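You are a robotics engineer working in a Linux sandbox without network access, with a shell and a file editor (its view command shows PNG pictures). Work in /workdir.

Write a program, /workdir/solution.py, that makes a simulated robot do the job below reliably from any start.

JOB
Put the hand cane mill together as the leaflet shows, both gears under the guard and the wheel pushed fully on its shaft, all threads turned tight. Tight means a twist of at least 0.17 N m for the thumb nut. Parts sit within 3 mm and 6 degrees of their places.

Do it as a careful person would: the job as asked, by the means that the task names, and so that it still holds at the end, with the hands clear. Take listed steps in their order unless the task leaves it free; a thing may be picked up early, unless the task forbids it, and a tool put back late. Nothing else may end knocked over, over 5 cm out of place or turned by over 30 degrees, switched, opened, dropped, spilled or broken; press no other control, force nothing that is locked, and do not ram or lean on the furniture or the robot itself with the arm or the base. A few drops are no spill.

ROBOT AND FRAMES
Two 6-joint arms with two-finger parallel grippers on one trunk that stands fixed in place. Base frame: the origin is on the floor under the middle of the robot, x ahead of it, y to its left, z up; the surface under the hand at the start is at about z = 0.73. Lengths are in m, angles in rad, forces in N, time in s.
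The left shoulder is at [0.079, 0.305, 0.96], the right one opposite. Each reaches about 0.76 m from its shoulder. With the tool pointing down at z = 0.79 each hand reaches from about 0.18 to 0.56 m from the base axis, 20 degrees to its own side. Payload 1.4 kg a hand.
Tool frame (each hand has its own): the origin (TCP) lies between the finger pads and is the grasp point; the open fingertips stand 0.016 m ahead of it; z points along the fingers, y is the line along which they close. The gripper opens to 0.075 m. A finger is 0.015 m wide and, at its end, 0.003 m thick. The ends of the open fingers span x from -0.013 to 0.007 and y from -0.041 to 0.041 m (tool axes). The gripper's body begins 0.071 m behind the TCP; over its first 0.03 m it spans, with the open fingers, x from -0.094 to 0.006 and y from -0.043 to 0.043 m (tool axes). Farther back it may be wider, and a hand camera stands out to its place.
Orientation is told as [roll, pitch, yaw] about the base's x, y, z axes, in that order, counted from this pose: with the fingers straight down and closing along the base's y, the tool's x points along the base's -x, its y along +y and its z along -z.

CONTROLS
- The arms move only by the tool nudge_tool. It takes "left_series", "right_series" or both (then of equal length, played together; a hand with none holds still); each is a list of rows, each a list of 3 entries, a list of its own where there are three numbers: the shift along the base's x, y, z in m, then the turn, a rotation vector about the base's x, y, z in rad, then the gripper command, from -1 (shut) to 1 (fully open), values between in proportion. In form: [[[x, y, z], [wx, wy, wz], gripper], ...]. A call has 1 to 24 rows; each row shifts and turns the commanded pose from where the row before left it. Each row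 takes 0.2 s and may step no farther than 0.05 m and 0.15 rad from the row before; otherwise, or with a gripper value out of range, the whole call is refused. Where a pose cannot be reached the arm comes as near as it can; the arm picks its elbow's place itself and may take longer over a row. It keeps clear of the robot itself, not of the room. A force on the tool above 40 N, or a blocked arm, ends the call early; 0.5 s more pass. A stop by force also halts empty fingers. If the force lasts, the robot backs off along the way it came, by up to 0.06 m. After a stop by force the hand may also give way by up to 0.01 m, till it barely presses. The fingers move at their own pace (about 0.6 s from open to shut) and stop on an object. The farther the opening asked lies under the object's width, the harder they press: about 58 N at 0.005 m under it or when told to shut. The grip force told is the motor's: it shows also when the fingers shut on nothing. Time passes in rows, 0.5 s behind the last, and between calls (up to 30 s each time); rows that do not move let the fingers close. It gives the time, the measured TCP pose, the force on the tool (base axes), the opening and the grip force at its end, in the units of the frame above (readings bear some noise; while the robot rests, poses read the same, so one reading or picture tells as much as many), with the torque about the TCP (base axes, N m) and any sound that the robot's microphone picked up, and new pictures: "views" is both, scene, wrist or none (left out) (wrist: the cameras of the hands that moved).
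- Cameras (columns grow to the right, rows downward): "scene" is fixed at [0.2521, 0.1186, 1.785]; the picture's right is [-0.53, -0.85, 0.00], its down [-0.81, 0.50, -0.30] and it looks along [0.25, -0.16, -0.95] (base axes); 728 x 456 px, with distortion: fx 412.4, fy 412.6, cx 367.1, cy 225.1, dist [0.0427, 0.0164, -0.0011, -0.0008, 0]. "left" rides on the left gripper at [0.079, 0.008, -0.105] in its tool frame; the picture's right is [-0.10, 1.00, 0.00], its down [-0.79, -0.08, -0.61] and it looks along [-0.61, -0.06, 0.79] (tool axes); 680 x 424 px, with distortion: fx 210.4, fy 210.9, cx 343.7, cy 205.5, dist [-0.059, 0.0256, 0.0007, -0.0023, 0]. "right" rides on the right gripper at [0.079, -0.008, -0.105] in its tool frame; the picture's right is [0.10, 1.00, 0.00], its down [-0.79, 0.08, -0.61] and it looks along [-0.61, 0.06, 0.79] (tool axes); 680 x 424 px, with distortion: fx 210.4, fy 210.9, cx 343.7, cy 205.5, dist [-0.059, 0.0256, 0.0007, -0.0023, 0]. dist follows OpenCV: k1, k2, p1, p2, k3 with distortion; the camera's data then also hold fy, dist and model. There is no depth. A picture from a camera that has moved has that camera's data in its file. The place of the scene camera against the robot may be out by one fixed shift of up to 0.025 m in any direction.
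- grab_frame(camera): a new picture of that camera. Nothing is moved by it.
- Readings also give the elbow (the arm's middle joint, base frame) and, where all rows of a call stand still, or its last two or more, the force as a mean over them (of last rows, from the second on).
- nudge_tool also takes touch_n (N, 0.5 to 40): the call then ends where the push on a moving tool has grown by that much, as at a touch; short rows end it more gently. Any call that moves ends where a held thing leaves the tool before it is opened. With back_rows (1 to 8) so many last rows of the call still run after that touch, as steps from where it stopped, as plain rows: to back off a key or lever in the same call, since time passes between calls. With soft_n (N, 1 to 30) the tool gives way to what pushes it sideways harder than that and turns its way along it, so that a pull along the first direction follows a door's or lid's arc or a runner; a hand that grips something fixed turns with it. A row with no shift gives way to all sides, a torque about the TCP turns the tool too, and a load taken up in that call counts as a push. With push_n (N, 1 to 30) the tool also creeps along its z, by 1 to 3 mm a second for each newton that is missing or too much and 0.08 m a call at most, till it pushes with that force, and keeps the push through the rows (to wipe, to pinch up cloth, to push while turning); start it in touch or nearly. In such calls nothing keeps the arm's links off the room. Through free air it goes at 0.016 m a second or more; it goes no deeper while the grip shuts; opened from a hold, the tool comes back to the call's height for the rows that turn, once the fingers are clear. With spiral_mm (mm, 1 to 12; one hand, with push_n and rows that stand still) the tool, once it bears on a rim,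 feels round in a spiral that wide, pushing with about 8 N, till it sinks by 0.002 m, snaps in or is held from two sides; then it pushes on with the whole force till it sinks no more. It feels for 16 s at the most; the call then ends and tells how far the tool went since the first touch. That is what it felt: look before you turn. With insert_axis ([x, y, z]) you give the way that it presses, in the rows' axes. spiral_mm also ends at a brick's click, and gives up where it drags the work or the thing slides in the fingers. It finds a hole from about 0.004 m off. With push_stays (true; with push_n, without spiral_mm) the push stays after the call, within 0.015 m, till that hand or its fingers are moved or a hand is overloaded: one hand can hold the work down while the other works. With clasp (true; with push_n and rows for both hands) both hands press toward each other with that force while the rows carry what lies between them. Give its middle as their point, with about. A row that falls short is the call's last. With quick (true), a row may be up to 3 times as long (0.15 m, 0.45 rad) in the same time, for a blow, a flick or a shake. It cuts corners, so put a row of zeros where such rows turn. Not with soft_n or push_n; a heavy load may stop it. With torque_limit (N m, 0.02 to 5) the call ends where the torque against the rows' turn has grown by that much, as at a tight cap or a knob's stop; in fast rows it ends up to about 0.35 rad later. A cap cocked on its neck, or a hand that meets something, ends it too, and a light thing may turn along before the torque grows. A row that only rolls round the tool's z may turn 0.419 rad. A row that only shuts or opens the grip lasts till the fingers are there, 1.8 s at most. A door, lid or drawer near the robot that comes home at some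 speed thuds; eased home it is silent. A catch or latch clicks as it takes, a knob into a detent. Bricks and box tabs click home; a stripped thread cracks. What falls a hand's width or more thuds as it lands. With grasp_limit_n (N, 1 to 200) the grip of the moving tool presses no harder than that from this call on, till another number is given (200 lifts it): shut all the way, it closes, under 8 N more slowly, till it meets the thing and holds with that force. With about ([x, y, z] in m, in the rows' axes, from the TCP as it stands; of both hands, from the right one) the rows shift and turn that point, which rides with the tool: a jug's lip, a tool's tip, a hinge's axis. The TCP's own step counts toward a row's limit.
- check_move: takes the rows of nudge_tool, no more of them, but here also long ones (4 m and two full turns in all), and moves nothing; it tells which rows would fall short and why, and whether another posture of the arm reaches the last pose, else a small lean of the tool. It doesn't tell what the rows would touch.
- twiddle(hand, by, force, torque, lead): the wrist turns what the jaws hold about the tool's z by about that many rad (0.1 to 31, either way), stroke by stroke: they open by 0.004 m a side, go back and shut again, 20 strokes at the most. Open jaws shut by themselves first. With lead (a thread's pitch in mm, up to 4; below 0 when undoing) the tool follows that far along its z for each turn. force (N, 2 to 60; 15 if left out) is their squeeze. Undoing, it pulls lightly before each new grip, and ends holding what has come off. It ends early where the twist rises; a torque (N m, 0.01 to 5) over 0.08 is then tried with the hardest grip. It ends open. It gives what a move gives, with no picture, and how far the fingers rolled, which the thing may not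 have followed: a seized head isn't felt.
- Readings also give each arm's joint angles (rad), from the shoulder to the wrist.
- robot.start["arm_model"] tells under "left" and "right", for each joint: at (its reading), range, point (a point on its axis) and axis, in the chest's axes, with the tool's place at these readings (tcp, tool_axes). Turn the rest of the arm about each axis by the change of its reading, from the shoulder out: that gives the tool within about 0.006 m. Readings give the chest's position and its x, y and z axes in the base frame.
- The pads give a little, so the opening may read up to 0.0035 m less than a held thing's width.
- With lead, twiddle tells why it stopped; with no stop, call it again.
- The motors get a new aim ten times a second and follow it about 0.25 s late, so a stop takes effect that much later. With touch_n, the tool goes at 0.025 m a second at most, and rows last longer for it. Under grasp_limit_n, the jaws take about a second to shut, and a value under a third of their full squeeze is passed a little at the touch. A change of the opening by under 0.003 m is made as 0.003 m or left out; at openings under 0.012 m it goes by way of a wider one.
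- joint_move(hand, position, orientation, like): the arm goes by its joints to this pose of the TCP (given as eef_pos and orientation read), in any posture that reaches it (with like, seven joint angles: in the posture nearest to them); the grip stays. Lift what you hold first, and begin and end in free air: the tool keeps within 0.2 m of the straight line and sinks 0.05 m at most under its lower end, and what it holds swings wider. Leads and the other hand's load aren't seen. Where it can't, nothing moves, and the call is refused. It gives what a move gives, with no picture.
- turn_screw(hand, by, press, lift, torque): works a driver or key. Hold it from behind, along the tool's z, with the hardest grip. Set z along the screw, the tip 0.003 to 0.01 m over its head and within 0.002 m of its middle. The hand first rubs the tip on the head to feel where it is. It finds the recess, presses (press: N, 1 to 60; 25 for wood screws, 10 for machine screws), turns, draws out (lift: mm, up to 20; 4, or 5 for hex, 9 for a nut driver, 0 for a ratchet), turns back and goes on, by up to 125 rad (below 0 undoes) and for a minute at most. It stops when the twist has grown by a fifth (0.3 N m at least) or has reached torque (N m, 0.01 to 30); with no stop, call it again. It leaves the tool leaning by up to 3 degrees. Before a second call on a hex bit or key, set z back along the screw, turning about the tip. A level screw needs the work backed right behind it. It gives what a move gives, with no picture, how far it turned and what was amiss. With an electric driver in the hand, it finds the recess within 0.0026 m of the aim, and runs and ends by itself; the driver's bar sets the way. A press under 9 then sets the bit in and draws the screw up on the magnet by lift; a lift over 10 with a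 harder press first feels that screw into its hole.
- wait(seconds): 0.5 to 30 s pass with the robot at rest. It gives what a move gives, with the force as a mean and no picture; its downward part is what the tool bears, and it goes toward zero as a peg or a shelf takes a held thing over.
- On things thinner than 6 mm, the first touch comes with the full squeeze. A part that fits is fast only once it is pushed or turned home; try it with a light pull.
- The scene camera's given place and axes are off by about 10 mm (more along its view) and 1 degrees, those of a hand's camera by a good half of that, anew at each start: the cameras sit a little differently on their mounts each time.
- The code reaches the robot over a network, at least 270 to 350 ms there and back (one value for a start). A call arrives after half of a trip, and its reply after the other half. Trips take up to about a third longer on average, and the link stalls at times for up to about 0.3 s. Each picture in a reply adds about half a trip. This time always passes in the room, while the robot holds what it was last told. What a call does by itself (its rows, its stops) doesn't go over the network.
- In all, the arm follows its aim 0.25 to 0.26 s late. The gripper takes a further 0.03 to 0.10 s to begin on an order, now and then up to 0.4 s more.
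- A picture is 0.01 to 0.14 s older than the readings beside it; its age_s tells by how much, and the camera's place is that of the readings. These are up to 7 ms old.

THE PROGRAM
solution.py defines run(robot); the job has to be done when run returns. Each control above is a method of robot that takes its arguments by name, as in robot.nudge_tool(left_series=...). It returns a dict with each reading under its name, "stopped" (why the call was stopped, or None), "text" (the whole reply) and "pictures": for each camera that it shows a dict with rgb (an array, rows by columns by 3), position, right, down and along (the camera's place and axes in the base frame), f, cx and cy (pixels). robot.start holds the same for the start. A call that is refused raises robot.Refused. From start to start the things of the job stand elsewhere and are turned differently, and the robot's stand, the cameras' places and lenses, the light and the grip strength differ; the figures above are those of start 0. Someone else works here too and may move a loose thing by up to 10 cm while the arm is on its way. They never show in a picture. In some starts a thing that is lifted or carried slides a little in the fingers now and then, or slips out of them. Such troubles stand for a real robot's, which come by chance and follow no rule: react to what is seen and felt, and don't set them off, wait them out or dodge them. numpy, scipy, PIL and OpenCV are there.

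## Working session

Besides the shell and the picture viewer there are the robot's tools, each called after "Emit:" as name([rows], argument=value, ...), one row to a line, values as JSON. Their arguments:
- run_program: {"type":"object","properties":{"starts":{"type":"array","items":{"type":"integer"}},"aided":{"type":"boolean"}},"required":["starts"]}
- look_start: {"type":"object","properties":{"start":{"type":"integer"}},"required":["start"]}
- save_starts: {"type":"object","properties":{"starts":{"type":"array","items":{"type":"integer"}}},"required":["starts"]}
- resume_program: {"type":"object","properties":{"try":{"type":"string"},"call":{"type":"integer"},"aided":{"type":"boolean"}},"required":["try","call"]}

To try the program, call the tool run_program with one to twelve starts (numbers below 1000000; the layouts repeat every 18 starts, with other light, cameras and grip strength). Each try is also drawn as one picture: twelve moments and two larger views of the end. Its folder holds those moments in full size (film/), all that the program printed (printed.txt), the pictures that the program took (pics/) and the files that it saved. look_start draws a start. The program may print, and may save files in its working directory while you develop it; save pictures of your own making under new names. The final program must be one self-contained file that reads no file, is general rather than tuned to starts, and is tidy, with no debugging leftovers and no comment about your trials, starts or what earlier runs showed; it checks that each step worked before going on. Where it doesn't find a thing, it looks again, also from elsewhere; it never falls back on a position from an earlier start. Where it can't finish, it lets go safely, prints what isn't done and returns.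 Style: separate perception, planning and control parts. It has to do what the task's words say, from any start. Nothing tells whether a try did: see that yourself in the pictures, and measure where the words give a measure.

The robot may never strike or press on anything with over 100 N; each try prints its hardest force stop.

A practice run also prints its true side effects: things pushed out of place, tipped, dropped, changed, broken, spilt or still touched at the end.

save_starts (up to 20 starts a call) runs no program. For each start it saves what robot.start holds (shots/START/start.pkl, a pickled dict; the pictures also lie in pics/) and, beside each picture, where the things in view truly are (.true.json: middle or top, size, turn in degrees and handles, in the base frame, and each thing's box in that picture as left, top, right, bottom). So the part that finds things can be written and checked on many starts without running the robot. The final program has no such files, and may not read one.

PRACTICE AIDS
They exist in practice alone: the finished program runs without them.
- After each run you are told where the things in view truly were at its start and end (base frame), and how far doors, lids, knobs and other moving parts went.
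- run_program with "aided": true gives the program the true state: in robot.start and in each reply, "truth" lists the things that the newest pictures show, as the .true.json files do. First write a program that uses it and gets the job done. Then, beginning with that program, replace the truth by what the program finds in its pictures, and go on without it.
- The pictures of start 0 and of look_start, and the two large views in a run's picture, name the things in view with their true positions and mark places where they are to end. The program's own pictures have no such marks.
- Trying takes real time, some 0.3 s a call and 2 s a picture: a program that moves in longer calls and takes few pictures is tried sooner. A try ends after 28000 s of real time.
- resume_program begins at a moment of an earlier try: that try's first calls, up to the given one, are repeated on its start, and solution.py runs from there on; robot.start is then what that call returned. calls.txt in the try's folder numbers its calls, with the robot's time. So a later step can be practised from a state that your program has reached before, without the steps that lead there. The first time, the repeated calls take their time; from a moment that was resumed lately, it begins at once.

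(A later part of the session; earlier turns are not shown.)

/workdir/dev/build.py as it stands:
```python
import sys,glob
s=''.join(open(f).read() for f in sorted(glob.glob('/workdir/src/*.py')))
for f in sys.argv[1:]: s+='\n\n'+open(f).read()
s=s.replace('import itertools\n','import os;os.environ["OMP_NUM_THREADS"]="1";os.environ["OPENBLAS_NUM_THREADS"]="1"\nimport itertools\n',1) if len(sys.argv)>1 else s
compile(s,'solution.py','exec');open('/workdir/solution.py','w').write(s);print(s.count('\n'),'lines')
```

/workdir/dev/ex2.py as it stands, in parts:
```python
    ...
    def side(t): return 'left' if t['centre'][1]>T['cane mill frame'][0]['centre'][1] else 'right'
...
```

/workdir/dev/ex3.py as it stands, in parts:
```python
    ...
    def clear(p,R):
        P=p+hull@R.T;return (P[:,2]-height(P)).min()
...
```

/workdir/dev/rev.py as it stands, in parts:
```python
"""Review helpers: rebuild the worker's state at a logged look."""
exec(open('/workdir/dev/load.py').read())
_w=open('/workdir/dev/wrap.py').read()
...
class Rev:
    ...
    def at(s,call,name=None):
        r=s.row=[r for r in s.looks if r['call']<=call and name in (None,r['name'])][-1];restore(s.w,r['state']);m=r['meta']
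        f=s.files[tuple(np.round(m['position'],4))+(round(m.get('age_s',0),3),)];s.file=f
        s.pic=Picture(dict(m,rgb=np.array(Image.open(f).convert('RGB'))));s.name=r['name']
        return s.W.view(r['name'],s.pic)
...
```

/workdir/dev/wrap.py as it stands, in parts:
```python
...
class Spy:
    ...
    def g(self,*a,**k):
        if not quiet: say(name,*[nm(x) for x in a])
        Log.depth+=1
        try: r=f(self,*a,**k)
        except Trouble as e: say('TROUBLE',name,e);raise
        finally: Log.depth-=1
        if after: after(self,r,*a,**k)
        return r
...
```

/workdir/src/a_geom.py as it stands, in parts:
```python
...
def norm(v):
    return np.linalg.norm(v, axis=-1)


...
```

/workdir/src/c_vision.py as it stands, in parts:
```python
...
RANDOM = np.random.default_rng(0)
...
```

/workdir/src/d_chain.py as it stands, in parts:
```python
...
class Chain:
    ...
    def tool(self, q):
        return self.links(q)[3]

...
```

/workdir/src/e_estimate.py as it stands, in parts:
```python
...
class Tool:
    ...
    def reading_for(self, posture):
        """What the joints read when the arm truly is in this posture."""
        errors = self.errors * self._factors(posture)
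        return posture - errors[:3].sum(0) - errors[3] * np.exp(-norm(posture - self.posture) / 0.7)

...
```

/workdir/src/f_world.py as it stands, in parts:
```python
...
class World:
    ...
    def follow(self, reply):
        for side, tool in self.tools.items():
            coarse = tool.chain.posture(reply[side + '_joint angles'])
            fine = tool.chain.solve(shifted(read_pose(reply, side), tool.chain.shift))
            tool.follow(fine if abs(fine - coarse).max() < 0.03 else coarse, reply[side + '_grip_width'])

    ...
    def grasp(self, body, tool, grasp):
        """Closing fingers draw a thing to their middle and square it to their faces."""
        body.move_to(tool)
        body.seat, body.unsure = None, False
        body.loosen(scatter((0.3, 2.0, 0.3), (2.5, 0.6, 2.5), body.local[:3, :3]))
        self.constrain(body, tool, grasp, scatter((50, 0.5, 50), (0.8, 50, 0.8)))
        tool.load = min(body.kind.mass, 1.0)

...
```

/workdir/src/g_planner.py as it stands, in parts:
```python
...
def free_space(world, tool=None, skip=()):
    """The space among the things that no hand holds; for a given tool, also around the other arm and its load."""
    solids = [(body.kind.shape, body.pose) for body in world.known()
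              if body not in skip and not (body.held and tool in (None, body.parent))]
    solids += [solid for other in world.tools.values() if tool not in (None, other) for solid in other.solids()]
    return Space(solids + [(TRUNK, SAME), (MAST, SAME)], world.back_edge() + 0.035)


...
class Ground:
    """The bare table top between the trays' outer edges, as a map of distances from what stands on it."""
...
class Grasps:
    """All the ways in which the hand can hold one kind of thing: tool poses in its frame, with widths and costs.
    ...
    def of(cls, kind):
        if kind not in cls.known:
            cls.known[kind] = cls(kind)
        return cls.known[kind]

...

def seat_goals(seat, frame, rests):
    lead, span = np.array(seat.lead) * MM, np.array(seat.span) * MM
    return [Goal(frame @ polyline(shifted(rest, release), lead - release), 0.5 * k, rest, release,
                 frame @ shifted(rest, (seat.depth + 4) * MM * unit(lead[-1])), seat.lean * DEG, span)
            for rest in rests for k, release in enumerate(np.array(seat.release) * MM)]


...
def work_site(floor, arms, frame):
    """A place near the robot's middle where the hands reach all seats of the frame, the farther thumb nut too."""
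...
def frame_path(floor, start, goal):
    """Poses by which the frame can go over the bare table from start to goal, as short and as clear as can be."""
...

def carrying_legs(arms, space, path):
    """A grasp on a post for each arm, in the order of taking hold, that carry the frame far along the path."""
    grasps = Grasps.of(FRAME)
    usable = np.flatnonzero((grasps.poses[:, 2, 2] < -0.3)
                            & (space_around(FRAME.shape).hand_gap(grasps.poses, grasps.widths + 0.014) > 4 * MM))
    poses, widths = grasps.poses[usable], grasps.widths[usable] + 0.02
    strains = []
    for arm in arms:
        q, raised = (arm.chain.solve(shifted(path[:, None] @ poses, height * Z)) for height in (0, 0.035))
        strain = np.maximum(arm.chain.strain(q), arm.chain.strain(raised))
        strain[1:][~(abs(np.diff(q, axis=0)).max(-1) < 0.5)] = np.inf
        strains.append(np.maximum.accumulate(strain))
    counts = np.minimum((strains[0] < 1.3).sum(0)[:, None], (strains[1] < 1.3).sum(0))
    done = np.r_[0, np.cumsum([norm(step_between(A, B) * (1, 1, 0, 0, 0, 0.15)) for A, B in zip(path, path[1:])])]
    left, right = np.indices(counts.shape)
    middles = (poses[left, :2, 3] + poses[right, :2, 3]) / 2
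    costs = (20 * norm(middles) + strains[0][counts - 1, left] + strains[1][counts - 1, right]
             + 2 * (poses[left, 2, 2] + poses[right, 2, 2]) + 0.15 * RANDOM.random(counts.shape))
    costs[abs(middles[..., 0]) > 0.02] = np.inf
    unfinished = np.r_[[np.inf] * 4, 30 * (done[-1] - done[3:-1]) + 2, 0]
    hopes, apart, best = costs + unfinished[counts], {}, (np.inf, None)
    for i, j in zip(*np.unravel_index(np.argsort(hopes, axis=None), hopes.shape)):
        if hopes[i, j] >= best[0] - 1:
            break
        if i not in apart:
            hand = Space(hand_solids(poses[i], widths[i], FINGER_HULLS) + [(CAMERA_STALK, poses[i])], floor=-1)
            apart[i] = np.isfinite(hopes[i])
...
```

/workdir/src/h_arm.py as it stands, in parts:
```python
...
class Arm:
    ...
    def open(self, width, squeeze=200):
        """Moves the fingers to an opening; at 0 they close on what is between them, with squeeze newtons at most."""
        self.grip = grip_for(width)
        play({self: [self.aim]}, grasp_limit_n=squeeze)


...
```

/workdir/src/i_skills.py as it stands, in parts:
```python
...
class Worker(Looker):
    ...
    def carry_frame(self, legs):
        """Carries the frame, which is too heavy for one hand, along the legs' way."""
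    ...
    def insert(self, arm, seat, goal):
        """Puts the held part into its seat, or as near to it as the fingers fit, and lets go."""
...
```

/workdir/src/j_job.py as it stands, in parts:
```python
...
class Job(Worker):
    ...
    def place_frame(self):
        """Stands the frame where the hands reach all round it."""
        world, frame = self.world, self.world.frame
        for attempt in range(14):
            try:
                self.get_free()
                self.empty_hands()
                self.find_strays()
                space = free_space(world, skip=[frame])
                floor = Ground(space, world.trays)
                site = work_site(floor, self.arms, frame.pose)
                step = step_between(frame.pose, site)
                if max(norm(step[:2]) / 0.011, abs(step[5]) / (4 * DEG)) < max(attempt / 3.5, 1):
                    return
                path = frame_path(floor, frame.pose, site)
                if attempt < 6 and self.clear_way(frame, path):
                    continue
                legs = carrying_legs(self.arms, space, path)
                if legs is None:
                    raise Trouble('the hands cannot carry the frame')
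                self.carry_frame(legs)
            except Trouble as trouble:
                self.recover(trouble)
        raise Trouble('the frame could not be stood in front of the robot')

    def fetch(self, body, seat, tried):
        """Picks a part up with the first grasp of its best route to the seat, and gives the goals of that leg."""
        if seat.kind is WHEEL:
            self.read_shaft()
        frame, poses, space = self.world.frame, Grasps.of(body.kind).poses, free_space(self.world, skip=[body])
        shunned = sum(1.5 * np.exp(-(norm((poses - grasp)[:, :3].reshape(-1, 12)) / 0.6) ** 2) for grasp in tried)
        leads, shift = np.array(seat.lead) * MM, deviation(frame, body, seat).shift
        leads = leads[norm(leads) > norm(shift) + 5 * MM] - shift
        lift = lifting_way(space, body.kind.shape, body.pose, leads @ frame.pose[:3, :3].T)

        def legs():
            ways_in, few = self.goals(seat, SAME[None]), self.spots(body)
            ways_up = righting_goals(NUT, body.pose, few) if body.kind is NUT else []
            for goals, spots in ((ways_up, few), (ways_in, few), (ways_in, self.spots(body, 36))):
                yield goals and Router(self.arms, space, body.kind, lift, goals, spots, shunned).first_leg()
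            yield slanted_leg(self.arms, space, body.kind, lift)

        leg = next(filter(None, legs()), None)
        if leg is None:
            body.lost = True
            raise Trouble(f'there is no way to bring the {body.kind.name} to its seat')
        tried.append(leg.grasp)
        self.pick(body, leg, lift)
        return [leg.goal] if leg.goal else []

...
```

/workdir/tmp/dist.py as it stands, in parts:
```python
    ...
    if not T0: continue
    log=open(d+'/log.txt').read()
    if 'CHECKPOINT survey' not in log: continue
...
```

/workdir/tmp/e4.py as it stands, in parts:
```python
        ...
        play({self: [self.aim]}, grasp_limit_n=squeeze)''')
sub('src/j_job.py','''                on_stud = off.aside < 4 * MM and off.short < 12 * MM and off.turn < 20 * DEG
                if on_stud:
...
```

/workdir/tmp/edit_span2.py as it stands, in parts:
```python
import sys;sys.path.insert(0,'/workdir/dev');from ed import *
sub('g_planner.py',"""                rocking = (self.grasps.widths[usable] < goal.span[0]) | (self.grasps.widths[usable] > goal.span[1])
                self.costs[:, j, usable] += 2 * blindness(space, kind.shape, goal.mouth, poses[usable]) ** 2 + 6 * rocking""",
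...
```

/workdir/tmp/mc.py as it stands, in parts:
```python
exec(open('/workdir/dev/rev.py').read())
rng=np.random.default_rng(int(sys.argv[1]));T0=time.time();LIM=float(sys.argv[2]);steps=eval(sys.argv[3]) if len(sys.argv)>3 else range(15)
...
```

```bash
cd /workdir; cat > tmp/edit_shun.py <<'EOF'
import sys;sys.path.insert(0,'/workdir/dev');from ed import *
sub('g_planner.py','''def carrying_legs(arms, space, path):
''','''def carrying_legs(arms, space, path, tried):
''')
sub('g_planner.py','''    costs = (20 * norm(middles) + strains[0][counts - 1, left] + strains[1][counts - 1, right]
             + 2 * (poses[left, 2, 2] + poses[right, 2, 2]) + 0.15 * RANDOM.random(counts.shape))
''','''    dislikes = [2 * poses[:, 2, 2] + shunning(poses, [leg.grasp for leg in tried if leg.arm is arm]) / 2 for arm in arms]
    costs = (20 * norm(middles) + strains[0][counts - 1, left] + strains[1][counts - 1, right]
             + dislikes[0][left] + dislikes[1][right] + 0.15 * RANDOM.random(counts.shape))
''')
sub('g_planner.py','''def seat_goals(seat, frame, rests):
''','''def shunning(grasps, tried):
    """A cost on the grasps that are like those that have been tried in vain."""
    return sum(1.5 * np.exp(-(norm((grasps - grasp)[:, :3].reshape(-1, 12)) / 0.6) ** 2) for grasp in tried)


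def seat_goals(seat, frame, rests):
''')
sub('j_job.py','''        frame, poses, space = self.world.frame, Grasps.of(body.kind).poses, free_space(self.world, skip=[body])
        shunned = sum(1.5 * np.exp(-(norm((poses - grasp)[:, :3].reshape(-1, 12)) / 0.6) ** 2) for grasp in tried)
''','''        frame, space = self.world.frame, free_space(self.world, skip=[body])
        shunned = shunning(Grasps.of(body.kind).poses, tried)
''')
sub('j_job.py','''        world, frame = self.world, self.world.frame
        for attempt in range(14):''','''        world, frame, tried = self.world, self.world.frame, []
        for attempt in range(14):''')
sub('j_job.py','''                legs = carrying_legs(self.arms, space, path)
''','''                legs = carrying_legs(self.arms, space, path, tried)
''')
sub('j_job.py','''                self.carry_frame(legs)
''','''                tried += legs
                self.carry_frame(legs)
                tried.clear()
''')
EOF
python tmp/edit_shun.py; awk 'length>120{print FILENAME": "FNR": "length}' src/*.py
cat > tmp/carry2.py <<'EOF'
exec(open('/workdir/dev/rev.py').read())
np.set_printoptions(precision=1,suppress=True,linewidth=200)
def put(a,q): a.tool.follow(a.tool.reading_for(q),.037)
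for run in sys.argv[1:]:
  R=Rev(run)
  lines=[l.split() for l in open(R.dir+'/log.txt') if ' carry_frame' in l and 'TROUBLE' not in l and '->' not in l]
  for l in lines[:2]:
   tried=[];res=[]
   for rep in range(4):
    R.at(int(l[0]));W=R.W;arms=R.w.arms;frame=W.frame
    for a in arms: put(a,a.tool.home)
    space=free_space(W,skip=[frame]);floor=Ground(space,W.trays);site=work_site(floor,arms,frame.pose)
    t=time.time();path=frame_path(floor,frame.pose,site);legs=carrying_legs(arms,space,path,tried);t=time.time()-t
    if legs is None: res.append('NOLEGS');continue
    tried+=legs
    res.append(' '.join('%s%s%s'%(g.arm.side[0],(g.grasp[:2,3]*1e3).round().astype(int),(g.grasp[:3,2]*10).round().astype(int)) for g in legs)+' %d/%d %.0fs'%(len(legs[0].goal.way),len(path),t))
   print(run,l[0]);print('   '+'\n   '.join(res),flush=True)
EOF
python tmp/carry2.py 038_start150 036_start75 036_start71
```

```text
src/g_planner.py: 570: 121
038_start150 47
   r[-57  24][ 7  0 -7] l[53 28][ 0 -7 -7] 23/53 4s
   l[57 24][-7  0 -7] r[-53 -22][ 0 -4 -9] 18/53 4s
   l[53 30][  0 -10  -3] r[-57  24][ 6  0 -8] 29/53 4s
   r[-57  24][ 7  0 -7] l[53 28][ 0 -7 -7] 27/53 4s
038_start150 86
   l[-53  28][ 0 -7 -7] r[ 53 -26][  0   3 -10] 53/53 2s
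   l[-53  29][ 0 -7 -7] r[ 53 -26][  0   2 -10] 53/53 2s
   l[-53  28][ 0 -7 -7] r[ 53 -26][  0   3 -10] 53/53 3s
   l[-53  29][ 0 -9 -5] r[ 52 -24][  2   0 -10] 49/53 2s
036_start75 23
   r[-57 -24][ 6  0 -8] l[53 27][ 0 -4 -9] 29/53 11s
   r[-57 -24][ 6  0 -8] l[53 27][ 0 -4 -9] 24/53 10s
   l[53 30][  0 -10  -3] r[-56 -24][ 4  0 -9] 32/53 12s
   l[53 26][  0  -3 -10] r[-59 -24][10  0 -3] 28/53 11s
036_start75 66
   l[-53  29][ 0 -9 -5] r[ 51 -24][ 4  0 -9] 53/53 5s
   l[-53  29][ 0 -9 -5] r[ 51 -24][ 4  0 -9] 53/53 7s
   l[53 27][ 0 -4 -9] r[-53 -28][ 0  7 -7] 41/53 7s
   l[-53  29][ 0 -9 -5] r[ 51 -24][ 4  0 -9] 53/53 8s
036_start71 18
   l[-53 -30][ 0 10 -3] r[56 24][-4  0 -9] 22/53 3s
   l[-53 -30][ 0 10 -3] r[53 26][  0  -3 -10] 25/53 3s
   r[53 29][ 0 -9 -5] l[-50 -24][-5  0 -9] 19/53 3s
   l[-53 -30][ 0 10 -3] r[58 24][-7  0 -7] 32/53 3s
036_start71 57
   l[-53  24][  0   1 -10] r[ 57 -24][-6  0 -8] 53/53 5s
   l[-57  24][ 6  0 -8] r[ 53 -27][ 0  4 -9] 47/53 9s
   l[-53  24][  0   1 -10] r[ 57 -24][-6  0 -8] 53/53 6s
   l[-57  24][ 7  0 -7] r[ 53 -25][  0   1 -10] 47/53 9s
```

```bash
cd /workdir; python - <<'EOF'
import sys;sys.path.insert(0,'/workdir/dev');from ed import *
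sub('g_planner.py',"if leg.arm is arm]) / 2 for arm in arms]","if leg.arm is arm]) for arm in arms]")
EOF
python tmp/carry2.py 038_start150 036_start75; python dev/build.py; python dev/lint.py | tail -3; diff old/solution_037.py solution.py
```

```text
038_start150 47
   r[-57  24][ 7  0 -7] l[53 28][ 0 -7 -7] 23/53 3s
   l[57 24][-7  0 -7] r[-53 -22][ 0 -4 -9] 18/53 3s
   l[53 30][  0 -10  -3] r[-57  24][ 6  0 -8] 29/53 4s
   l[58 24][-8  0 -6] r[-53 -19][ 0 -8 -6] 20/53 4s
038_start150 86
   l[-53  28][ 0 -7 -7] r[ 53 -26][  0   3 -10] 53/53 2s
   l[-53  29][ 0 -7 -7] r[ 53 -26][  0   2 -10] 53/53 3s
   l[-53  30][ 0 -9 -4] r[ 52 -24][  2   0 -10] 47/53 2s
   r[-53 -28][ 0  7 -7] l[51 24][ 4  0 -9] 27/53 3s
036_start75 23
   r[-57 -24][ 6  0 -8] l[53 27][ 0 -4 -9] 29/53 11s
   l[53 30][ 0 -9 -4] r[-56 -24][ 4  0 -9] 29/53 9s
   l[53 26][  0  -3 -10] r[-58 -24][ 9  0 -5] 29/53 12s
   l[53 29][ 0 -7 -7] r[-59 -24][10  0 -3] 28/53 11s
036_start75 66
   l[-53  29][ 0 -9 -5] r[ 51 -24][ 4  0 -9] 53/53 4s
   l[53 27][ 0 -4 -9] r[-53 -28][ 0  7 -7] 41/53 7s
   l[-53  29][ 0 -9 -5] r[ 51 -24][ 4  0 -9] 53/53 6s
   r[-53 -29][ 0  9 -5] l[52 24][  2   0 -10] 35/53 6s
3109 lines
unused: []
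unknown attrs: {'CELL', 'JOINTS', 'DEVIATIONS', 'CORNER', 'LEAST_REACH', 'STIFFNESS', 'MOST_TRIM', 'LEG_COST'}
long lines: 0 of 3109
1752a1753,1757
> def shunning(grasps, tried):
>     """A cost on the grasps that are like those that have been tried in vain."""
>     return sum(1.5 * np.exp(-(norm((grasps - grasp)[:, :3].reshape(-1, 12)) / 0.6) ** 2) for grasp in tried)
> 
> 
1956c1961
< def carrying_legs(arms, space, path):
---
> def carrying_legs(arms, space, path, tried):
1971a1977
>     dislikes = [2 * poses[:, 2, 2] + shunning(poses, [leg.grasp for leg in tried if leg.arm is arm]) for arm in arms]
1973c1979
<              + 2 * (poses[left, 2, 2] + poses[right, 2, 2]) + 0.15 * RANDOM.random(counts.shape))
---
>              + dislikes[0][left] + dislikes[1][right] + 0.15 * RANDOM.random(counts.shape))
2928c2934
<         world, frame = self.world, self.world.frame
---
>         world, frame, tried = self.world, self.world.frame, []
2943c2949
<                 legs = carrying_legs(self.arms, space, path)
---
>                 legs = carrying_legs(self.arms, space, path, tried)
2945a2952
>                 tried += legs
2946a2954
>                 tried.clear()
2955,2956c2963,2964
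<         frame, poses, space = self.world.frame, Grasps.of(body.kind).poses, free_space(self.world, skip=[body])
<         shunned = sum(1.5 * np.exp(-(norm((poses - grasp)[:, :3].reshape(-1, 12)) / 0.6) ** 2) for grasp in tried)
---
>         frame, space = self.world.frame, free_space(self.world, skip=[body])
>         shunned = shunning(Grasps.of(body.kind).poses, tried)
```

Emit:
run_program(starts=[108,110,112,113,115,117,120,123,124], aided=false)

```text
start 108: the program ran to its end; ended at 2714 s after 1398 calls; force stops 0; side effects: none; picture: runs/042_start108/film.png
truly, at the start (base frame, m): cane mill frame middle [0.537, -0.092, 0.809], turned -98.0 degrees; juice pan middle [0.632, 0.307, 0.746], turned -89.0 degrees; half bearing middle [0.442, 0.139, 0.748], turned -89.0 degrees; double bearing middle [0.441, 0.204, 0.759], turned -89.0 degrees; half bearing middle [0.44, 0.269, 0.748], turned -89.0 degrees; half bearing middle [0.434, -0.286, 0.748], turned -89.0 degrees; double bearing middle [0.435, -0.351, 0.759], turned -89.0 degrees; half bearing middle [0.436, -0.416, 0.748], turned -89.0 degrees; short roller middle [0.518, 0.286, 0.767], turned -179.0 degrees; long roller middle [0.514, -0.377, 0.767], turned -179.0 degrees; gear guard middle [0.649, 0.171, 0.808], turned -89.0 degrees; mill top plate middle [0.63, -0.467, 0.747], turned 1.0 degrees; hand wheel middle [0.632, -0.324, 0.765], turned 61.0 degrees; feed chute middle [0.601, 0.1, 0.756], turned -104.0 degrees; thumb nut middle [0.439, 0.334, 0.749], turned -89.0 degrees; thumb nut middle [0.438, -0.481, 0.749], turned -89.0 degrees
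truly, at the end (base frame, m): cane mill frame middle [0.344, -0.046, 0.809], turned -41.0 degrees; juice pan middle [0.345, -0.047, 0.756], turned 139.0 degrees; half bearing middle [0.384, -0.081, 0.784], turned -41.0 degrees; half bearing middle [0.384, -0.081, 0.854], turned -41.0 degrees; short roller middle [0.339, -0.041, 0.796], turned -131.0 degrees; long roller middle [0.349, -0.05, 0.842], turned -131.0 degrees; gear guard middle [0.286, 0.005, 0.818], turned -41.0 degrees; mill top plate middle [0.344, -0.046, 0.878], turned -41.0 degrees; hand wheel middle [0.417, -0.108, 0.841], turned 50.0 degrees; feed chute middle [0.304, -0.092, 0.785], turned -41.0 degrees; thumb nut middle [0.288, -0.029, 0.888], turned 79.0 degrees; thumb nut middle [0.4, -0.063, 0.888], turned 25.0 degrees; tea cup middle [0.43, 0.658, 0.771], turned 176.0 degrees; second mill tray middle [0.549, -0.384, 0.749], turned -89.0 degrees; tea tray middle [0.43, 0.71, 0.752], turned 180.0 degrees; table chilli sauce bottle flip cap middle [0.63, 0.599, 0.907], turned to -0.0 degrees (shut 0.0, open 150.0)
truly, parts that move: table chilli sauce bottle flip cap turns from 0 (shut) to 150 (open) degrees: -0 at the start, -0 to -0 on the way, -0 at the end
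The mill is put together.

start 110: the program ran to its end; ended at 2880 s after 1467 calls; force stops 0; side effects: none; picture: runs/042_start110/film.png
truly, at the start (base frame, m): cane mill frame middle [0.56, -0.112, 0.809], turned -168.0 degrees; juice pan middle [0.635, 0.305, 0.746], turned -90.0 degrees; half bearing middle [0.533, 0.056, 0.742], turned 81.0 degrees; double bearing middle [0.442, 0.205, 0.759], turned -90.0 degrees; half bearing middle [0.442, 0.27, 0.748], turned -90.0 degrees; half bearing middle [0.428, -0.306, 0.748], turned -88.0 degrees; double bearing middle [0.43, -0.371, 0.759], turned -88.0 degrees; half bearing middle [0.432, -0.436, 0.748], turned -88.0 degrees; short roller middle [0.521, 0.286, 0.767], turned 180.0 degrees; long roller middle [0.509, -0.396, 0.767], turned -178.0 degrees; gear guard middle [0.65, 0.168, 0.808], turned -90.0 degrees; mill top plate middle [0.626, -0.485, 0.747], turned 2.0 degrees; hand wheel middle [0.627, -0.342, 0.765], turned 62.0 degrees; feed chute middle [0.526, 0.142, 0.775], turned -90.0 degrees; thumb nut middle [0.442, 0.335, 0.749], turned -90.0 degrees; thumb nut middle [0.434, -0.501, 0.749], turned -88.0 degrees
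truly, at the end (base frame, m): cane mill frame middle [0.344, -0.044, 0.809], turned -41.0 degrees; juice pan middle [0.345, -0.045, 0.756], turned 139.0 degrees; half bearing middle [0.304, -0.009, 0.784], turned -40.0 degrees; double bearing middle [0.304, -0.009, 0.819], turned -41.0 degrees; half bearing middle [0.384, -0.078, 0.784], turned -40.0 degrees; double bearing middle [0.385, -0.078, 0.819], turned -41.0 degrees; half bearing middle [0.384, -0.078, 0.854], turned -41.0 degrees; short roller middle [0.339, -0.04, 0.796], turned -130.0 degrees; long roller middle [0.349, -0.048, 0.842], turned 49.0 degrees; gear guard middle [0.286, 0.006, 0.818], turned -40.0 degrees; mill top plate middle [0.344, -0.043, 0.878], turned -41.0 degrees; hand wheel middle [0.417, -0.106, 0.841], turned -131.0 degrees; feed chute middle [0.304, -0.09, 0.785], turned -41.0 degrees; thumb nut middle [0.288, -0.027, 0.888], turned 1.0 degrees; thumb nut middle [0.4, -0.06, 0.888], turned 144.0 degrees; tea cup middle [0.43, 0.658, 0.771], turned 176.0 degrees
The mill is put together.

start 112: the program ran to its end; ended at 2916 s after 1506 calls; force stops 0; side effects: none; picture: runs/042_start112/film.png
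truly, at the start (base frame, m): cane mill frame middle [0.491, 0.203, 0.809], turned -14.0 degrees; juice pan middle [0.679, 0.559, 0.746], turned -87.0 degrees; half bearing middle [0.494, 0.385, 0.748], turned -87.0 degrees; double bearing middle [0.491, 0.45, 0.759], turned -87.0 degrees; half bearing middle [0.488, 0.515, 0.748], turned -87.0 degrees; half bearing middle [0.47, -0.029, 0.748], turned -88.0 degrees; double bearing middle [0.473, -0.094, 0.759], turned -88.0 degrees; half bearing middle [0.475, -0.159, 0.748], turned -88.0 degrees; short roller middle [0.566, 0.535, 0.767], turned -177.0 degrees; long roller middle [0.552, -0.118, 0.767], turned -178.0 degrees; gear guard middle [0.7, 0.424, 0.808], turned -87.0 degrees; mill top plate middle [0.67, -0.207, 0.747], turned 2.0 degrees; hand wheel middle [0.67, -0.063, 0.765], turned 62.0 degrees; feed chute middle [0.687, 0.209, 0.743], turned 11.0 degrees; thumb nut middle [0.485, 0.58, 0.749], turned -87.0 degrees; thumb nut middle [0.477, -0.224, 0.749], turned -88.0 degrees
truly, at the end (base frame, m): cane mill frame middle [0.342, 0.096, 0.809], turned -41.0 degrees; juice pan middle [0.34, 0.097, 0.756], turned -41.0 degrees; half bearing middle [0.302, 0.131, 0.854], turned -41.0 degrees; half bearing middle [0.383, 0.062, 0.784], turned -41.0 degrees; double bearing middle [0.383, 0.062, 0.819], turned -40.0 degrees; short roller middle [0.337, 0.101, 0.796], turned 49.0 degrees; long roller middle [0.347, 0.092, 0.842], turned 49.0 degrees; gear guard middle [0.7, 0.424, 0.808], turned -87.0 degrees; mill top plate middle [0.342, 0.096, 0.878], turned 139.0 degrees; hand wheel middle [0.67, -0.063, 0.765], turned 62.0 degrees; feed chute middle [0.351, 0.29, 0.743], turned 120.0 degrees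; thumb nut middle [0.287, 0.113, 0.888], turned 180.0 degrees; thumb nut middle [0.398, 0.08, 0.888], turned -151.0 degrees; first mill tray middle [0.602, 0.49, 0.749], turned -87.0 degrees; scrap tray middle [0.039, -0.673, 0.731], turned -88.0 degrees
Trying again: there is no way to bring the juice pan to its seat.
Trying again: the fingers met something on their way to the feed chute.
Trying again: the feed chute is not where it was.
Giving up: the feed chute could not be put in.
Not put in: feed chute, gear guard, hand wheel.

start 113: the program ran to its end; ended at 2745 s after 1490 calls; force stops 0; side effects: none; picture: runs/042_start113/film.png
truly, at the start (base frame, m): cane mill frame middle [0.545, 0.01, 0.809], turned 163.0 degrees; juice pan middle [0.635, 0.405, 0.746], turned -90.0 degrees; half bearing middle [0.458, 0.161, 0.742], turned -43.0 degrees; double bearing middle [0.442, 0.305, 0.759], turned -90.0 degrees; half bearing middle [0.442, 0.37, 0.748], turned -90.0 degrees; half bearing middle [0.442, -0.168, 0.748], turned -91.0 degrees; double bearing middle [0.441, -0.233, 0.759], turned -91.0 degrees; half bearing middle [0.439, -0.298, 0.748], turned -91.0 degrees; short roller middle [0.521, 0.386, 0.767], turned 180.0 degrees; long roller middle [0.519, -0.262, 0.767], turned 179.0 degrees; gear guard middle [0.65, 0.268, 0.808], turned -90.0 degrees; mill top plate middle [0.631, -0.357, 0.747], turned -1.0 degrees; hand wheel middle [0.639, -0.215, 0.765], turned 59.0 degrees; feed chute middle [0.59, 0.186, 0.749], turned 105.0 degrees; thumb nut middle [0.442, 0.435, 0.749], turned -90.0 degrees; thumb nut middle [0.437, -0.363, 0.749], turned -91.0 degrees
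truly, at the end (base frame, m): cane mill frame middle [0.346, 0.095, 0.809], turned -40.0 degrees; juice pan middle [0.345, 0.096, 0.756], turned 140.0 degrees; half bearing middle [0.305, 0.129, 0.784], turned -40.0 degrees; double bearing middle [0.305, 0.129, 0.819], turned 140.0 degrees; half bearing middle [0.305, 0.129, 0.854], turned -40.0 degrees; double bearing middle [0.387, 0.061, 0.819], turned -40.0 degrees; short roller middle [0.341, 0.1, 0.796], turned 50.0 degrees; long roller middle [0.351, 0.092, 0.842], turned 50.0 degrees; gear guard middle [0.287, 0.145, 0.818], turned -40.0 degrees; mill top plate middle [0.346, 0.095, 0.878], turned 140.0 degrees; hand wheel middle [0.42, 0.035, 0.842], turned 50.0 degrees; feed chute middle [0.307, 0.048, 0.785], turned -40.0 degrees; thumb nut middle [0.29, 0.111, 0.888], turned -38.0 degrees; thumb nut middle [0.402, 0.08, 0.888], turned 74.0 degrees; first mill tray middle [0.555, 0.34, 0.749], turned -90.0 degrees; second mill tray middle [0.553, -0.271, 0.749], turned -91.0 degrees
The mill is put together.

start 115: the program ran to its end; ended at 2526 s after 1368 calls; force stops 0; side effects: none; picture: runs/042_start115/film.png
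truly, at the start (base frame, m): cane mill frame middle [0.501, 0.013, 0.809], turned -75.0 degrees; juice pan middle [0.635, 0.405, 0.746], turned -90.0 degrees; half bearing middle [0.468, 0.167, 0.742], turned -62.0 degrees; double bearing middle [0.442, 0.305, 0.759], turned -90.0 degrees; half bearing middle [0.442, 0.37, 0.748], turned -90.0 degrees; half bearing middle [0.442, -0.186, 0.748], turned -89.0 degrees; double bearing middle [0.443, -0.251, 0.759], turned -89.0 degrees; half bearing middle [0.444, -0.316, 0.748], turned -89.0 degrees; short roller middle [0.521, 0.386, 0.767], turned 180.0 degrees; long roller middle [0.522, -0.278, 0.767], turned -179.0 degrees; gear guard middle [0.65, 0.268, 0.808], turned -90.0 degrees; mill top plate middle [0.638, -0.368, 0.747], turned 1.0 degrees; hand wheel middle [0.64, -0.225, 0.765], turned 61.0 degrees; feed chute middle [0.584, 0.227, 0.752], turned 96.0 degrees; thumb nut middle [0.442, 0.435, 0.749], turned -90.0 degrees; thumb nut middle [0.445, -0.381, 0.749], turned -89.0 degrees
truly, at the end (base frame, m): cane mill frame middle [0.346, 0.091, 0.809], turned -41.0 degrees; juice pan middle [0.345, 0.091, 0.756], turned 138.0 degrees; half bearing middle [0.306, 0.126, 0.784], turned -41.0 degrees; double bearing middle [0.306, 0.126, 0.819], turned 139.0 degrees; half bearing middle [0.306, 0.126, 0.854], turned -41.0 degrees; double bearing middle [0.385, 0.056, 0.819], turned -41.0 degrees; short roller middle [0.34, 0.095, 0.796], turned 49.0 degrees; long roller middle [0.351, 0.087, 0.842], turned 49.0 degrees; gear guard middle [0.287, 0.141, 0.818], turned -41.0 degrees; mill top plate middle [0.346, 0.091, 0.878], turned 139.0 degrees; hand wheel middle [0.418, 0.028, 0.842], turned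 49.0 degrees; feed chute middle [0.306, 0.044, 0.785], turned -42.0 degrees; thumb nut middle [0.29, 0.108, 0.888], turned 126.0 degrees; thumb nut middle [0.401, 0.074, 0.888], turned -166.0 degrees; first mill tray middle [0.555, 0.34, 0.749], turned -90.0 degrees; second mill tray middle [0.556, -0.285, 0.749], turned -89.0 degrees
The mill is put together.

start 117: the program ran to its end; ended at 2572 s after 1372 calls; force stops 0; side effects: none; picture: runs/042_start117/film.png
truly, at the start (base frame, m): cane mill frame middle [0.534, 0.034, 0.809], turned -120.0 degrees; juice pan middle [0.635, 0.405, 0.746], turned -90.0 degrees; half bearing middle [0.456, 0.236, 0.748], turned 19.0 degrees; double bearing middle [0.442, 0.305, 0.759], turned -90.0 degrees; half bearing middle [0.442, 0.37, 0.748], turned -90.0 degrees; half bearing middle [0.442, -0.168, 0.748], turned -94.0 degrees; double bearing middle [0.437, -0.233, 0.759], turned -94.0 degrees; half bearing middle [0.433, -0.298, 0.748], turned -94.0 degrees; short roller middle [0.521, 0.386, 0.767], turned 180.0 degrees; long roller middle [0.514, -0.266, 0.767], turned 176.0 degrees; gear guard middle [0.65, 0.268, 0.808], turned -90.0 degrees; mill top plate middle [0.622, -0.366, 0.747], turned -4.0 degrees; hand wheel middle [0.636, -0.224, 0.765], turned 56.0 degrees; feed chute middle [0.543, 0.241, 0.749], turned 32.0 degrees; thumb nut middle [0.442, 0.435, 0.749], turned -90.0 degrees; thumb nut middle [0.428, -0.363, 0.749], turned -94.0 degrees
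truly, at the end (base frame, m): cane mill frame middle [0.346, 0.085, 0.809], turned -44.0 degrees; juice pan middle [0.346, 0.084, 0.756], turned 136.0 degrees; half bearing middle [0.308, 0.122, 0.784], turned 136.0 degrees; double bearing middle [0.308, 0.122, 0.819], turned 136.0 degrees; half bearing middle [0.308, 0.122, 0.854], turned -44.0 degrees; double bearing middle [0.384, 0.048, 0.819], turned -44.0 degrees; short roller middle [0.341, 0.09, 0.796], turned 46.0 degrees; long roller middle [0.351, 0.081, 0.842], turned 46.0 degrees; gear guard middle [0.291, 0.138, 0.818], turned -44.0 degrees; mill top plate middle [0.345, 0.085, 0.878], turned 136.0 degrees; hand wheel middle [0.415, 0.019, 0.842], turned 46.0 degrees; feed chute middle [0.304, 0.041, 0.785], turned -44.0 degrees; thumb nut middle [0.291, 0.105, 0.888], turned 84.0 degrees; thumb nut middle [0.401, 0.065, 0.888], turned -170.0 degrees; first mill tray middle [0.555, 0.34, 0.749], turned -90.0 degrees; second mill tray middle [0.548, -0.276, 0.749], turned -94.0 degrees
Trying again: a move ended early (stopped in row 6 (left hand): the held thing left the tool; the commanded pose is now the measured one).
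Trying again: a move ended early (stopped in row 5 (left hand): the held thing left the tool; the commanded pose is now the measured one).
The mill is put together.

start 120: the program ran to its end; ended at 3033 s after 1599 calls; force stops 0; side effects: none; picture: runs/042_start120/film.png
truly, at the start (base frame, m): cane mill frame middle [0.505, 0.08, 0.809], turned 88.0 degrees; juice pan middle [0.662, 0.502, 0.746], turned -90.0 degrees; half bearing middle [0.515, 0.226, 0.742], turned 114.0 degrees; double bearing middle [0.47, 0.402, 0.759], turned -90.0 degrees; half bearing middle [0.469, 0.467, 0.748], turned -90.0 degrees; half bearing middle [0.487, -0.154, 0.748], turned -87.0 degrees; double bearing middle [0.49, -0.219, 0.759], turned -87.0 degrees; half bearing middle [0.494, -0.284, 0.748], turned -87.0 degrees; short roller middle [0.548, 0.483, 0.767], turned -180.0 degrees; long roller middle [0.57, -0.243, 0.767], turned -177.0 degrees; gear guard middle [0.678, 0.366, 0.808], turned -90.0 degrees; mill top plate middle [0.689, -0.329, 0.747], turned 3.0 degrees; hand wheel middle [0.687, -0.186, 0.765], turned 63.0 degrees; feed chute middle [0.721, 0.094, 0.743], turned -118.0 degrees; thumb nut middle [0.469, 0.532, 0.749], turned -90.0 degrees; thumb nut middle [0.497, -0.349, 0.749], turned -87.0 degrees
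truly, at the end (base frame, m): cane mill frame middle [0.346, 0.09, 0.809], turned -42.0 degrees; juice pan middle [0.345, 0.089, 0.756], turned -41.0 degrees; half bearing middle [0.386, 0.054, 0.854], turned -41.0 degrees; gear guard middle [0.288, 0.14, 0.818], turned -41.0 degrees; mill top plate middle [0.346, 0.09, 0.878], turned 138.0 degrees; hand wheel middle [0.418, 0.027, 0.842], turned 49.0 degrees; feed chute middle [0.306, 0.044, 0.785], turned -42.0 degrees; thumb nut middle [0.291, 0.107, 0.888], turned -11.0 degrees; thumb nut middle [0.402, 0.072, 0.888], turned -108.0 degrees; first mill tray middle [0.583, 0.437, 0.749], turned -90.0 degrees; second mill tray middle [0.605, -0.248, 0.749], turned -87.0 degrees
Trying again: the half bearing is not where it was.
Trying again: the half bearing does not go into its seat.
The mill is put together.

start 123: the program ran to its end; ended at 2695 s after 1431 calls; force stops 0; side effects: none; picture: runs/042_start123/film.png
truly, at the start (base frame, m): cane mill frame middle [0.516, 0.085, 0.809], turned -148.0 degrees; juice pan middle [0.685, 0.455, 0.746], turned -90.0 degrees; half bearing middle [0.491, 0.283, 0.748], turned 149.0 degrees; double bearing middle [0.492, 0.356, 0.759], turned -90.0 degrees; half bearing middle [0.492, 0.421, 0.748], turned -90.0 degrees; half bearing middle [0.467, -0.167, 0.748], turned -83.0 degrees; double bearing middle [0.475, -0.232, 0.759], turned -83.0 degrees; half bearing middle [0.483, -0.296, 0.748], turned -83.0 degrees; short roller middle [0.571, 0.437, 0.767], turned 180.0 degrees; long roller middle [0.557, -0.249, 0.767], turned -173.0 degrees; gear guard middle [0.7, 0.319, 0.808], turned -90.0 degrees; mill top plate middle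 [0.681, -0.326, 0.747], turned 7.0 degrees; hand wheel middle [0.668, -0.184, 0.765], turned 67.0 degrees; feed chute middle [0.718, 0.157, 0.743], turned 32.0 degrees; thumb nut middle [0.492, 0.486, 0.749], turned -90.0 degrees; thumb nut middle [0.491, -0.361, 0.749], turned -83.0 degrees
truly, at the end (base frame, m): cane mill frame middle [0.347, 0.09, 0.809], turned -41.0 degrees; juice pan middle [0.347, 0.092, 0.756], turned -41.0 degrees; short roller middle [0.342, 0.095, 0.796], turned -131.0 degrees; gear guard middle [0.289, 0.14, 0.818], turned -40.0 degrees; mill top plate middle [0.347, 0.09, 0.878], turned 139.0 degrees; hand wheel middle [0.421, 0.028, 0.842], turned 50.0 degrees; feed chute middle [0.307, 0.044, 0.785], turned -41.0 degrees; thumb nut middle [0.291, 0.106, 0.888], turned 180.0 degrees; thumb nut middle [0.403, 0.074, 0.888], turned -177.0 degrees; first mill tray middle [0.605, 0.391, 0.749], turned -90.0 degrees; second mill tray middle [0.591, -0.252, 0.749], turned -83.0 degrees
Trying again: a move ended early (stopped in row 4 (right hand): the held thing left the tool; the commanded pose is now the measured one).
Trying again: a move ended early (stopped in row 5 (left hand): the held thing left the tool; the commanded pose is now the measured one).
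The mill is put together.

start 124: the program ran to its end; ended at 2751 s after 1435 calls; force stops 0; side effects: none; picture: runs/042_start124/film.png
truly, at the start (base frame, m): cane mill frame middle [0.49, 0.157, 0.809], turned -111.0 degrees; juice pan middle [0.685, 0.555, 0.746], turned -90.0 degrees; half bearing middle [0.492, 0.39, 0.748], turned -90.0 degrees; double bearing middle [0.492, 0.455, 0.759], turned -90.0 degrees; half bearing middle [0.492, 0.52, 0.748], turned -90.0 degrees; half bearing middle [0.467, -0.045, 0.748], turned -91.0 degrees; double bearing middle [0.466, -0.11, 0.759], turned -91.0 degrees; half bearing middle [0.465, -0.175, 0.748], turned -91.0 degrees; short roller middle [0.571, 0.536, 0.767], turned 180.0 degrees; long roller middle [0.544, -0.139, 0.767], turned 179.0 degrees; gear guard middle [0.7, 0.418, 0.808], turned -90.0 degrees; mill top plate middle [0.657, -0.233, 0.747], turned -1.0 degrees; hand wheel middle [0.664, -0.09, 0.765], turned 59.0 degrees; feed chute middle [0.576, 0.392, 0.775], turned -90.0 degrees; thumb nut middle [0.492, 0.585, 0.749], turned -90.0 degrees; thumb nut middle [0.464, -0.24, 0.749], turned -91.0 degrees
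truly, at the end (base frame, m): cane mill frame middle [0.344, 0.095, 0.809], turned -40.0 degrees; juice pan middle [0.343, 0.096, 0.756], turned -40.0 degrees; half bearing middle [0.304, 0.13, 0.784], turned 140.0 degrees; double bearing middle [0.304, 0.13, 0.819], turned -40.0 degrees; half bearing middle [0.304, 0.13, 0.854], turned -40.0 degrees; double bearing middle [0.385, 0.061, 0.819], turned -40.0 degrees; short roller middle [0.339, 0.1, 0.796], turned 50.0 degrees; long roller middle [0.35, 0.091, 0.842], turned -130.0 degrees; gear guard middle [0.286, 0.145, 0.818], turned -40.0 degrees; mill top plate middle [0.345, 0.095, 0.878], turned 140.0 degrees; hand wheel middle [0.418, 0.034, 0.841], turned 50.0 degrees; feed chute middle [0.305, 0.048, 0.785], turned -40.0 degrees; thumb nut middle [0.289, 0.111, 0.888], turned 140.0 degrees; thumb nut middle [0.4, 0.079, 0.888], turned 19.0 degrees; first mill tray middle [0.605, 0.49, 0.749], turned -90.0 degrees; scrap tray middle [0.038, -0.673, 0.731], turned -88.0 degrees
Trying again: the top plate is not where it was.
The mill is put together.
```

```bash
cd /workdir; cp solution.py old/solution_042.py; cp -r src old/src_042; ls runs/042_start112/pics/*.png | xargs -n1 basename | sort -n | sed 's/.png//' | awk -F_ '$1>1150' | tr '\n' ' '; echo; sed -n '1150,$p' runs/042_start112/calls.txt | awk '{printf "%s:%d%s ",$1,$2,($4=="grab_frame"?"G":"")}' | cut -c1-4200
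```

```text
1170_left 1175_left 1177_left 1182_left 1186_left 1196_left 1199_left 1204_left 1206_left 1213_left 1216_left 1226_left 1229_left 1231_left 1236_left 1240_left 1245_left 1250_left 1255_left 1259_left 1265_left 1269_left 1271_left 1276_left 1278_left 1288_left 1291_left 1295_left 1297_left 1302_left 1304_left 1314_left 1318_left 1322_left 1324_left 1331_left 1333_left 1343_left 1347_left 1351_left 1353_left 1359_left 1361_left 1374_left 1377_left 1381_left 1383_left 1389_left 1391_left 1401_left 1404_left 1408_left 1410_left 1415_left 1417_left 1427_left 1430_left 1434_left 1439_left 1442_left 1446_left 1448_left 1454_left 1457_left 1470_left 1474_left 1477_left 1479_left 1484_left 1486_left 1496_left 1499_left 1503_left 1505_left 1510_left 1512_left 1522_left 1525_left 1529_left 1531_left 1538_left 1540_left 1551_left 1554_left 1558_left 1560_left 1567_left 1569_left 1579_left 
1150:2259 1151:2260 1152:2261 1153:2263 1154:2264 1155:2265 1156:2268 1157:2268G 1158:2270 1159:2275 1160:2275G 1161:2278 1162:2278G 1163:2280 1164:2282 1165:2284 1166:2285 1167:2286G 1168:2288 1169:2290 1170:2292 1171:2292G 1172:2294 1173:2297 1174:2298 1175:2300 1176:2300G 1177:2302 1178:2304 1179:2306 1180:2307G 1181:2309 1182:2311 1183:2316 1184:2317 1185:2318G 1186:2320 1187:2322 1188:2324 1189:2324G 1190:2327 1191:2329 1192:2333 1193:2339 1194:2340 1195:2341G 1196:2343 1197:2345 1198:2347 1199:2348G 1200:2350 1201:2351G 1202:2353 1203:2355 1204:2357 1205:2359 1206:2359G 1207:2361 1208:2361G 1209:2364 1210:2366 1211:2368 1212:2369 1213:2371 1214:2372 1215:2373 1216:2375 1217:2377 1218:2377G 1219:2383 1220:2388 1221:2388G 1222:2390 1223:2392 1224:2394 1225:2395G 1226:2397 1227:2397G 1228:2399 1229:2401 1230:2403 1231:2405 1232:2405G 1233:2407 1234:2407G 1235:2410 1236:2412 1237:2413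 1238:2415 1239:2416 1240:2417 1241:2418 1242:2420 1243:2422 1244:2423G 1245:2429 1246:2435 1247:2435G 1248:2437 1249:2439 1250:2441 1251:2441G 1252:2444 1253:2444G 1254:2447 1255:2448 1256:2450 1257:2452 1258:2454 1259:2456 1260:2457G 1261:2458 1262:2459G 1263:2461 1264:2463 1265:2465 1266:2466 1267:2468 1268:2469 1269:2470 1270:2472 1271:2474 1272:2474G 1273:2480 1274:2486 1275:2491 1276:2491G 1277:2494 1278:2495 1279:2497 1280:2498G 1281:2500 1282:2500G 1283:2503 1284:2505 1285:2506 1286:2508 1287:2510 1288:2511G 1289:2513 1290:2513G 1291:2516 1292:2518 1293:2520 1294:2522 1295:2523 1296:2524 1297:2525 1298:2527 1299:2528 1300:2529 1301:2531 1302:2533 1303:2533G 1304:2539 1305:2545 1306:2545G 1307:2548 1308:2550 1309:2552 1310:2552G 1311:2555 1312:2555G 1313:2557 1314:2559 1315:2561 1316:2563 1317:2563G 1318:2565 1319:2565G 1320:2568 1321:2570 1322:2572 1323:2573 1324:2574 1325:2576 1326:2577 1327:2578 1328:2581 1329:2581G 1330:2588 1331:2592 1332:2592G 1333:2595 1334:2597 1335:2599 1336:2599G 1337:2601 1338:2602G 1339:2604 1340:2606 1341:2608 1342:2610 1343:2610G 1344:2612 1345:2613G 1346:2615 1347:2617 1348:2619 1349:2620 1350:2622 1351:2623 1352:2624 1353:2626 1354:2628 1355:2628G 1356:2634 1357:2640 1358:2640G 1359:2642 1360:2644 1361:2646 1362:2647G 1363:2649 1364:2651 1365:2656 1366:2661 1367:2661G 1368:2666 1369:2672 1370:2672G 1371:2674 1372:2676 1373:2678 1374:2678G 1375:2680 1376:2681G 1377:2683 1378:2685 1379:2686 1380:2688 1381:2691 1382:2691G 1383:2693 1384:2693G 1385:2696 1386:2698 1387:2699 1388:2701 1389:2702 1390:2703 1391:2704 1392:2706 1393:2707 1394:2709 1395:2710 1396:2712 1397:2713G 1398:2720 1399:2726 1400:2727 1401:2728G 1402:2731 1403:2732 1404:2733G 1405:2735 1406:2735G 1407:2738 1408:2740 1409:2742 1410:2744 1411:2744G 1412:2746 1413:2747G 1414:2750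 1415:2752 1416:2753 1417:2755 1418:2756 1419:2757 1420:2759 1421:2760 1422:2762 1423:2763G 1424:2769 1425:2774 1426:2774G 1427:2777 1428:2779 1429:2780 1430:2781G 1431:2783 1432:2784G 1433:2786 1434:2787 1435:2789 1436:2791 1437:2792G 1438:2794 1439:2794G 1440:2797 1441:2798 1442:2800 1443:2802 1444:2803 1445:2804 1446:2806 1447:2807 1448:2809 1449:2810G 1450:2815 1451:2820 1452:2820G 1453:2823 1454:2825 1455:2826 1456:2827G 1457:2829 1458:2829G 1459:2832 1460:2834 1461:2835 1462:2837 1463:2839 1464:2839G 1465:2841 1466:2842G 1467:2844 1468:2846 1469:2848 1470:2850 1471:2851 1472:2852 1473:2854 1474:2855 1475:2856 1476:2859 1477:2859G 1478:2866 1479:2870 1480:2871G 1481:2873 1482:2875 1483:2877 1484:2877G 1485:2880 1486:2880G 1487:2882 1488:2884 1489:2886 1490:2888 1491:2890 1492:2892 1493:2893G 1494:2894 1495:2895G 1496:2898 1497:2899 1498:2901 1499:2903 1500:2904 1501:2905 1502:2906 1503:2908 1504:2910 1505:2910G 1506:2915 
```

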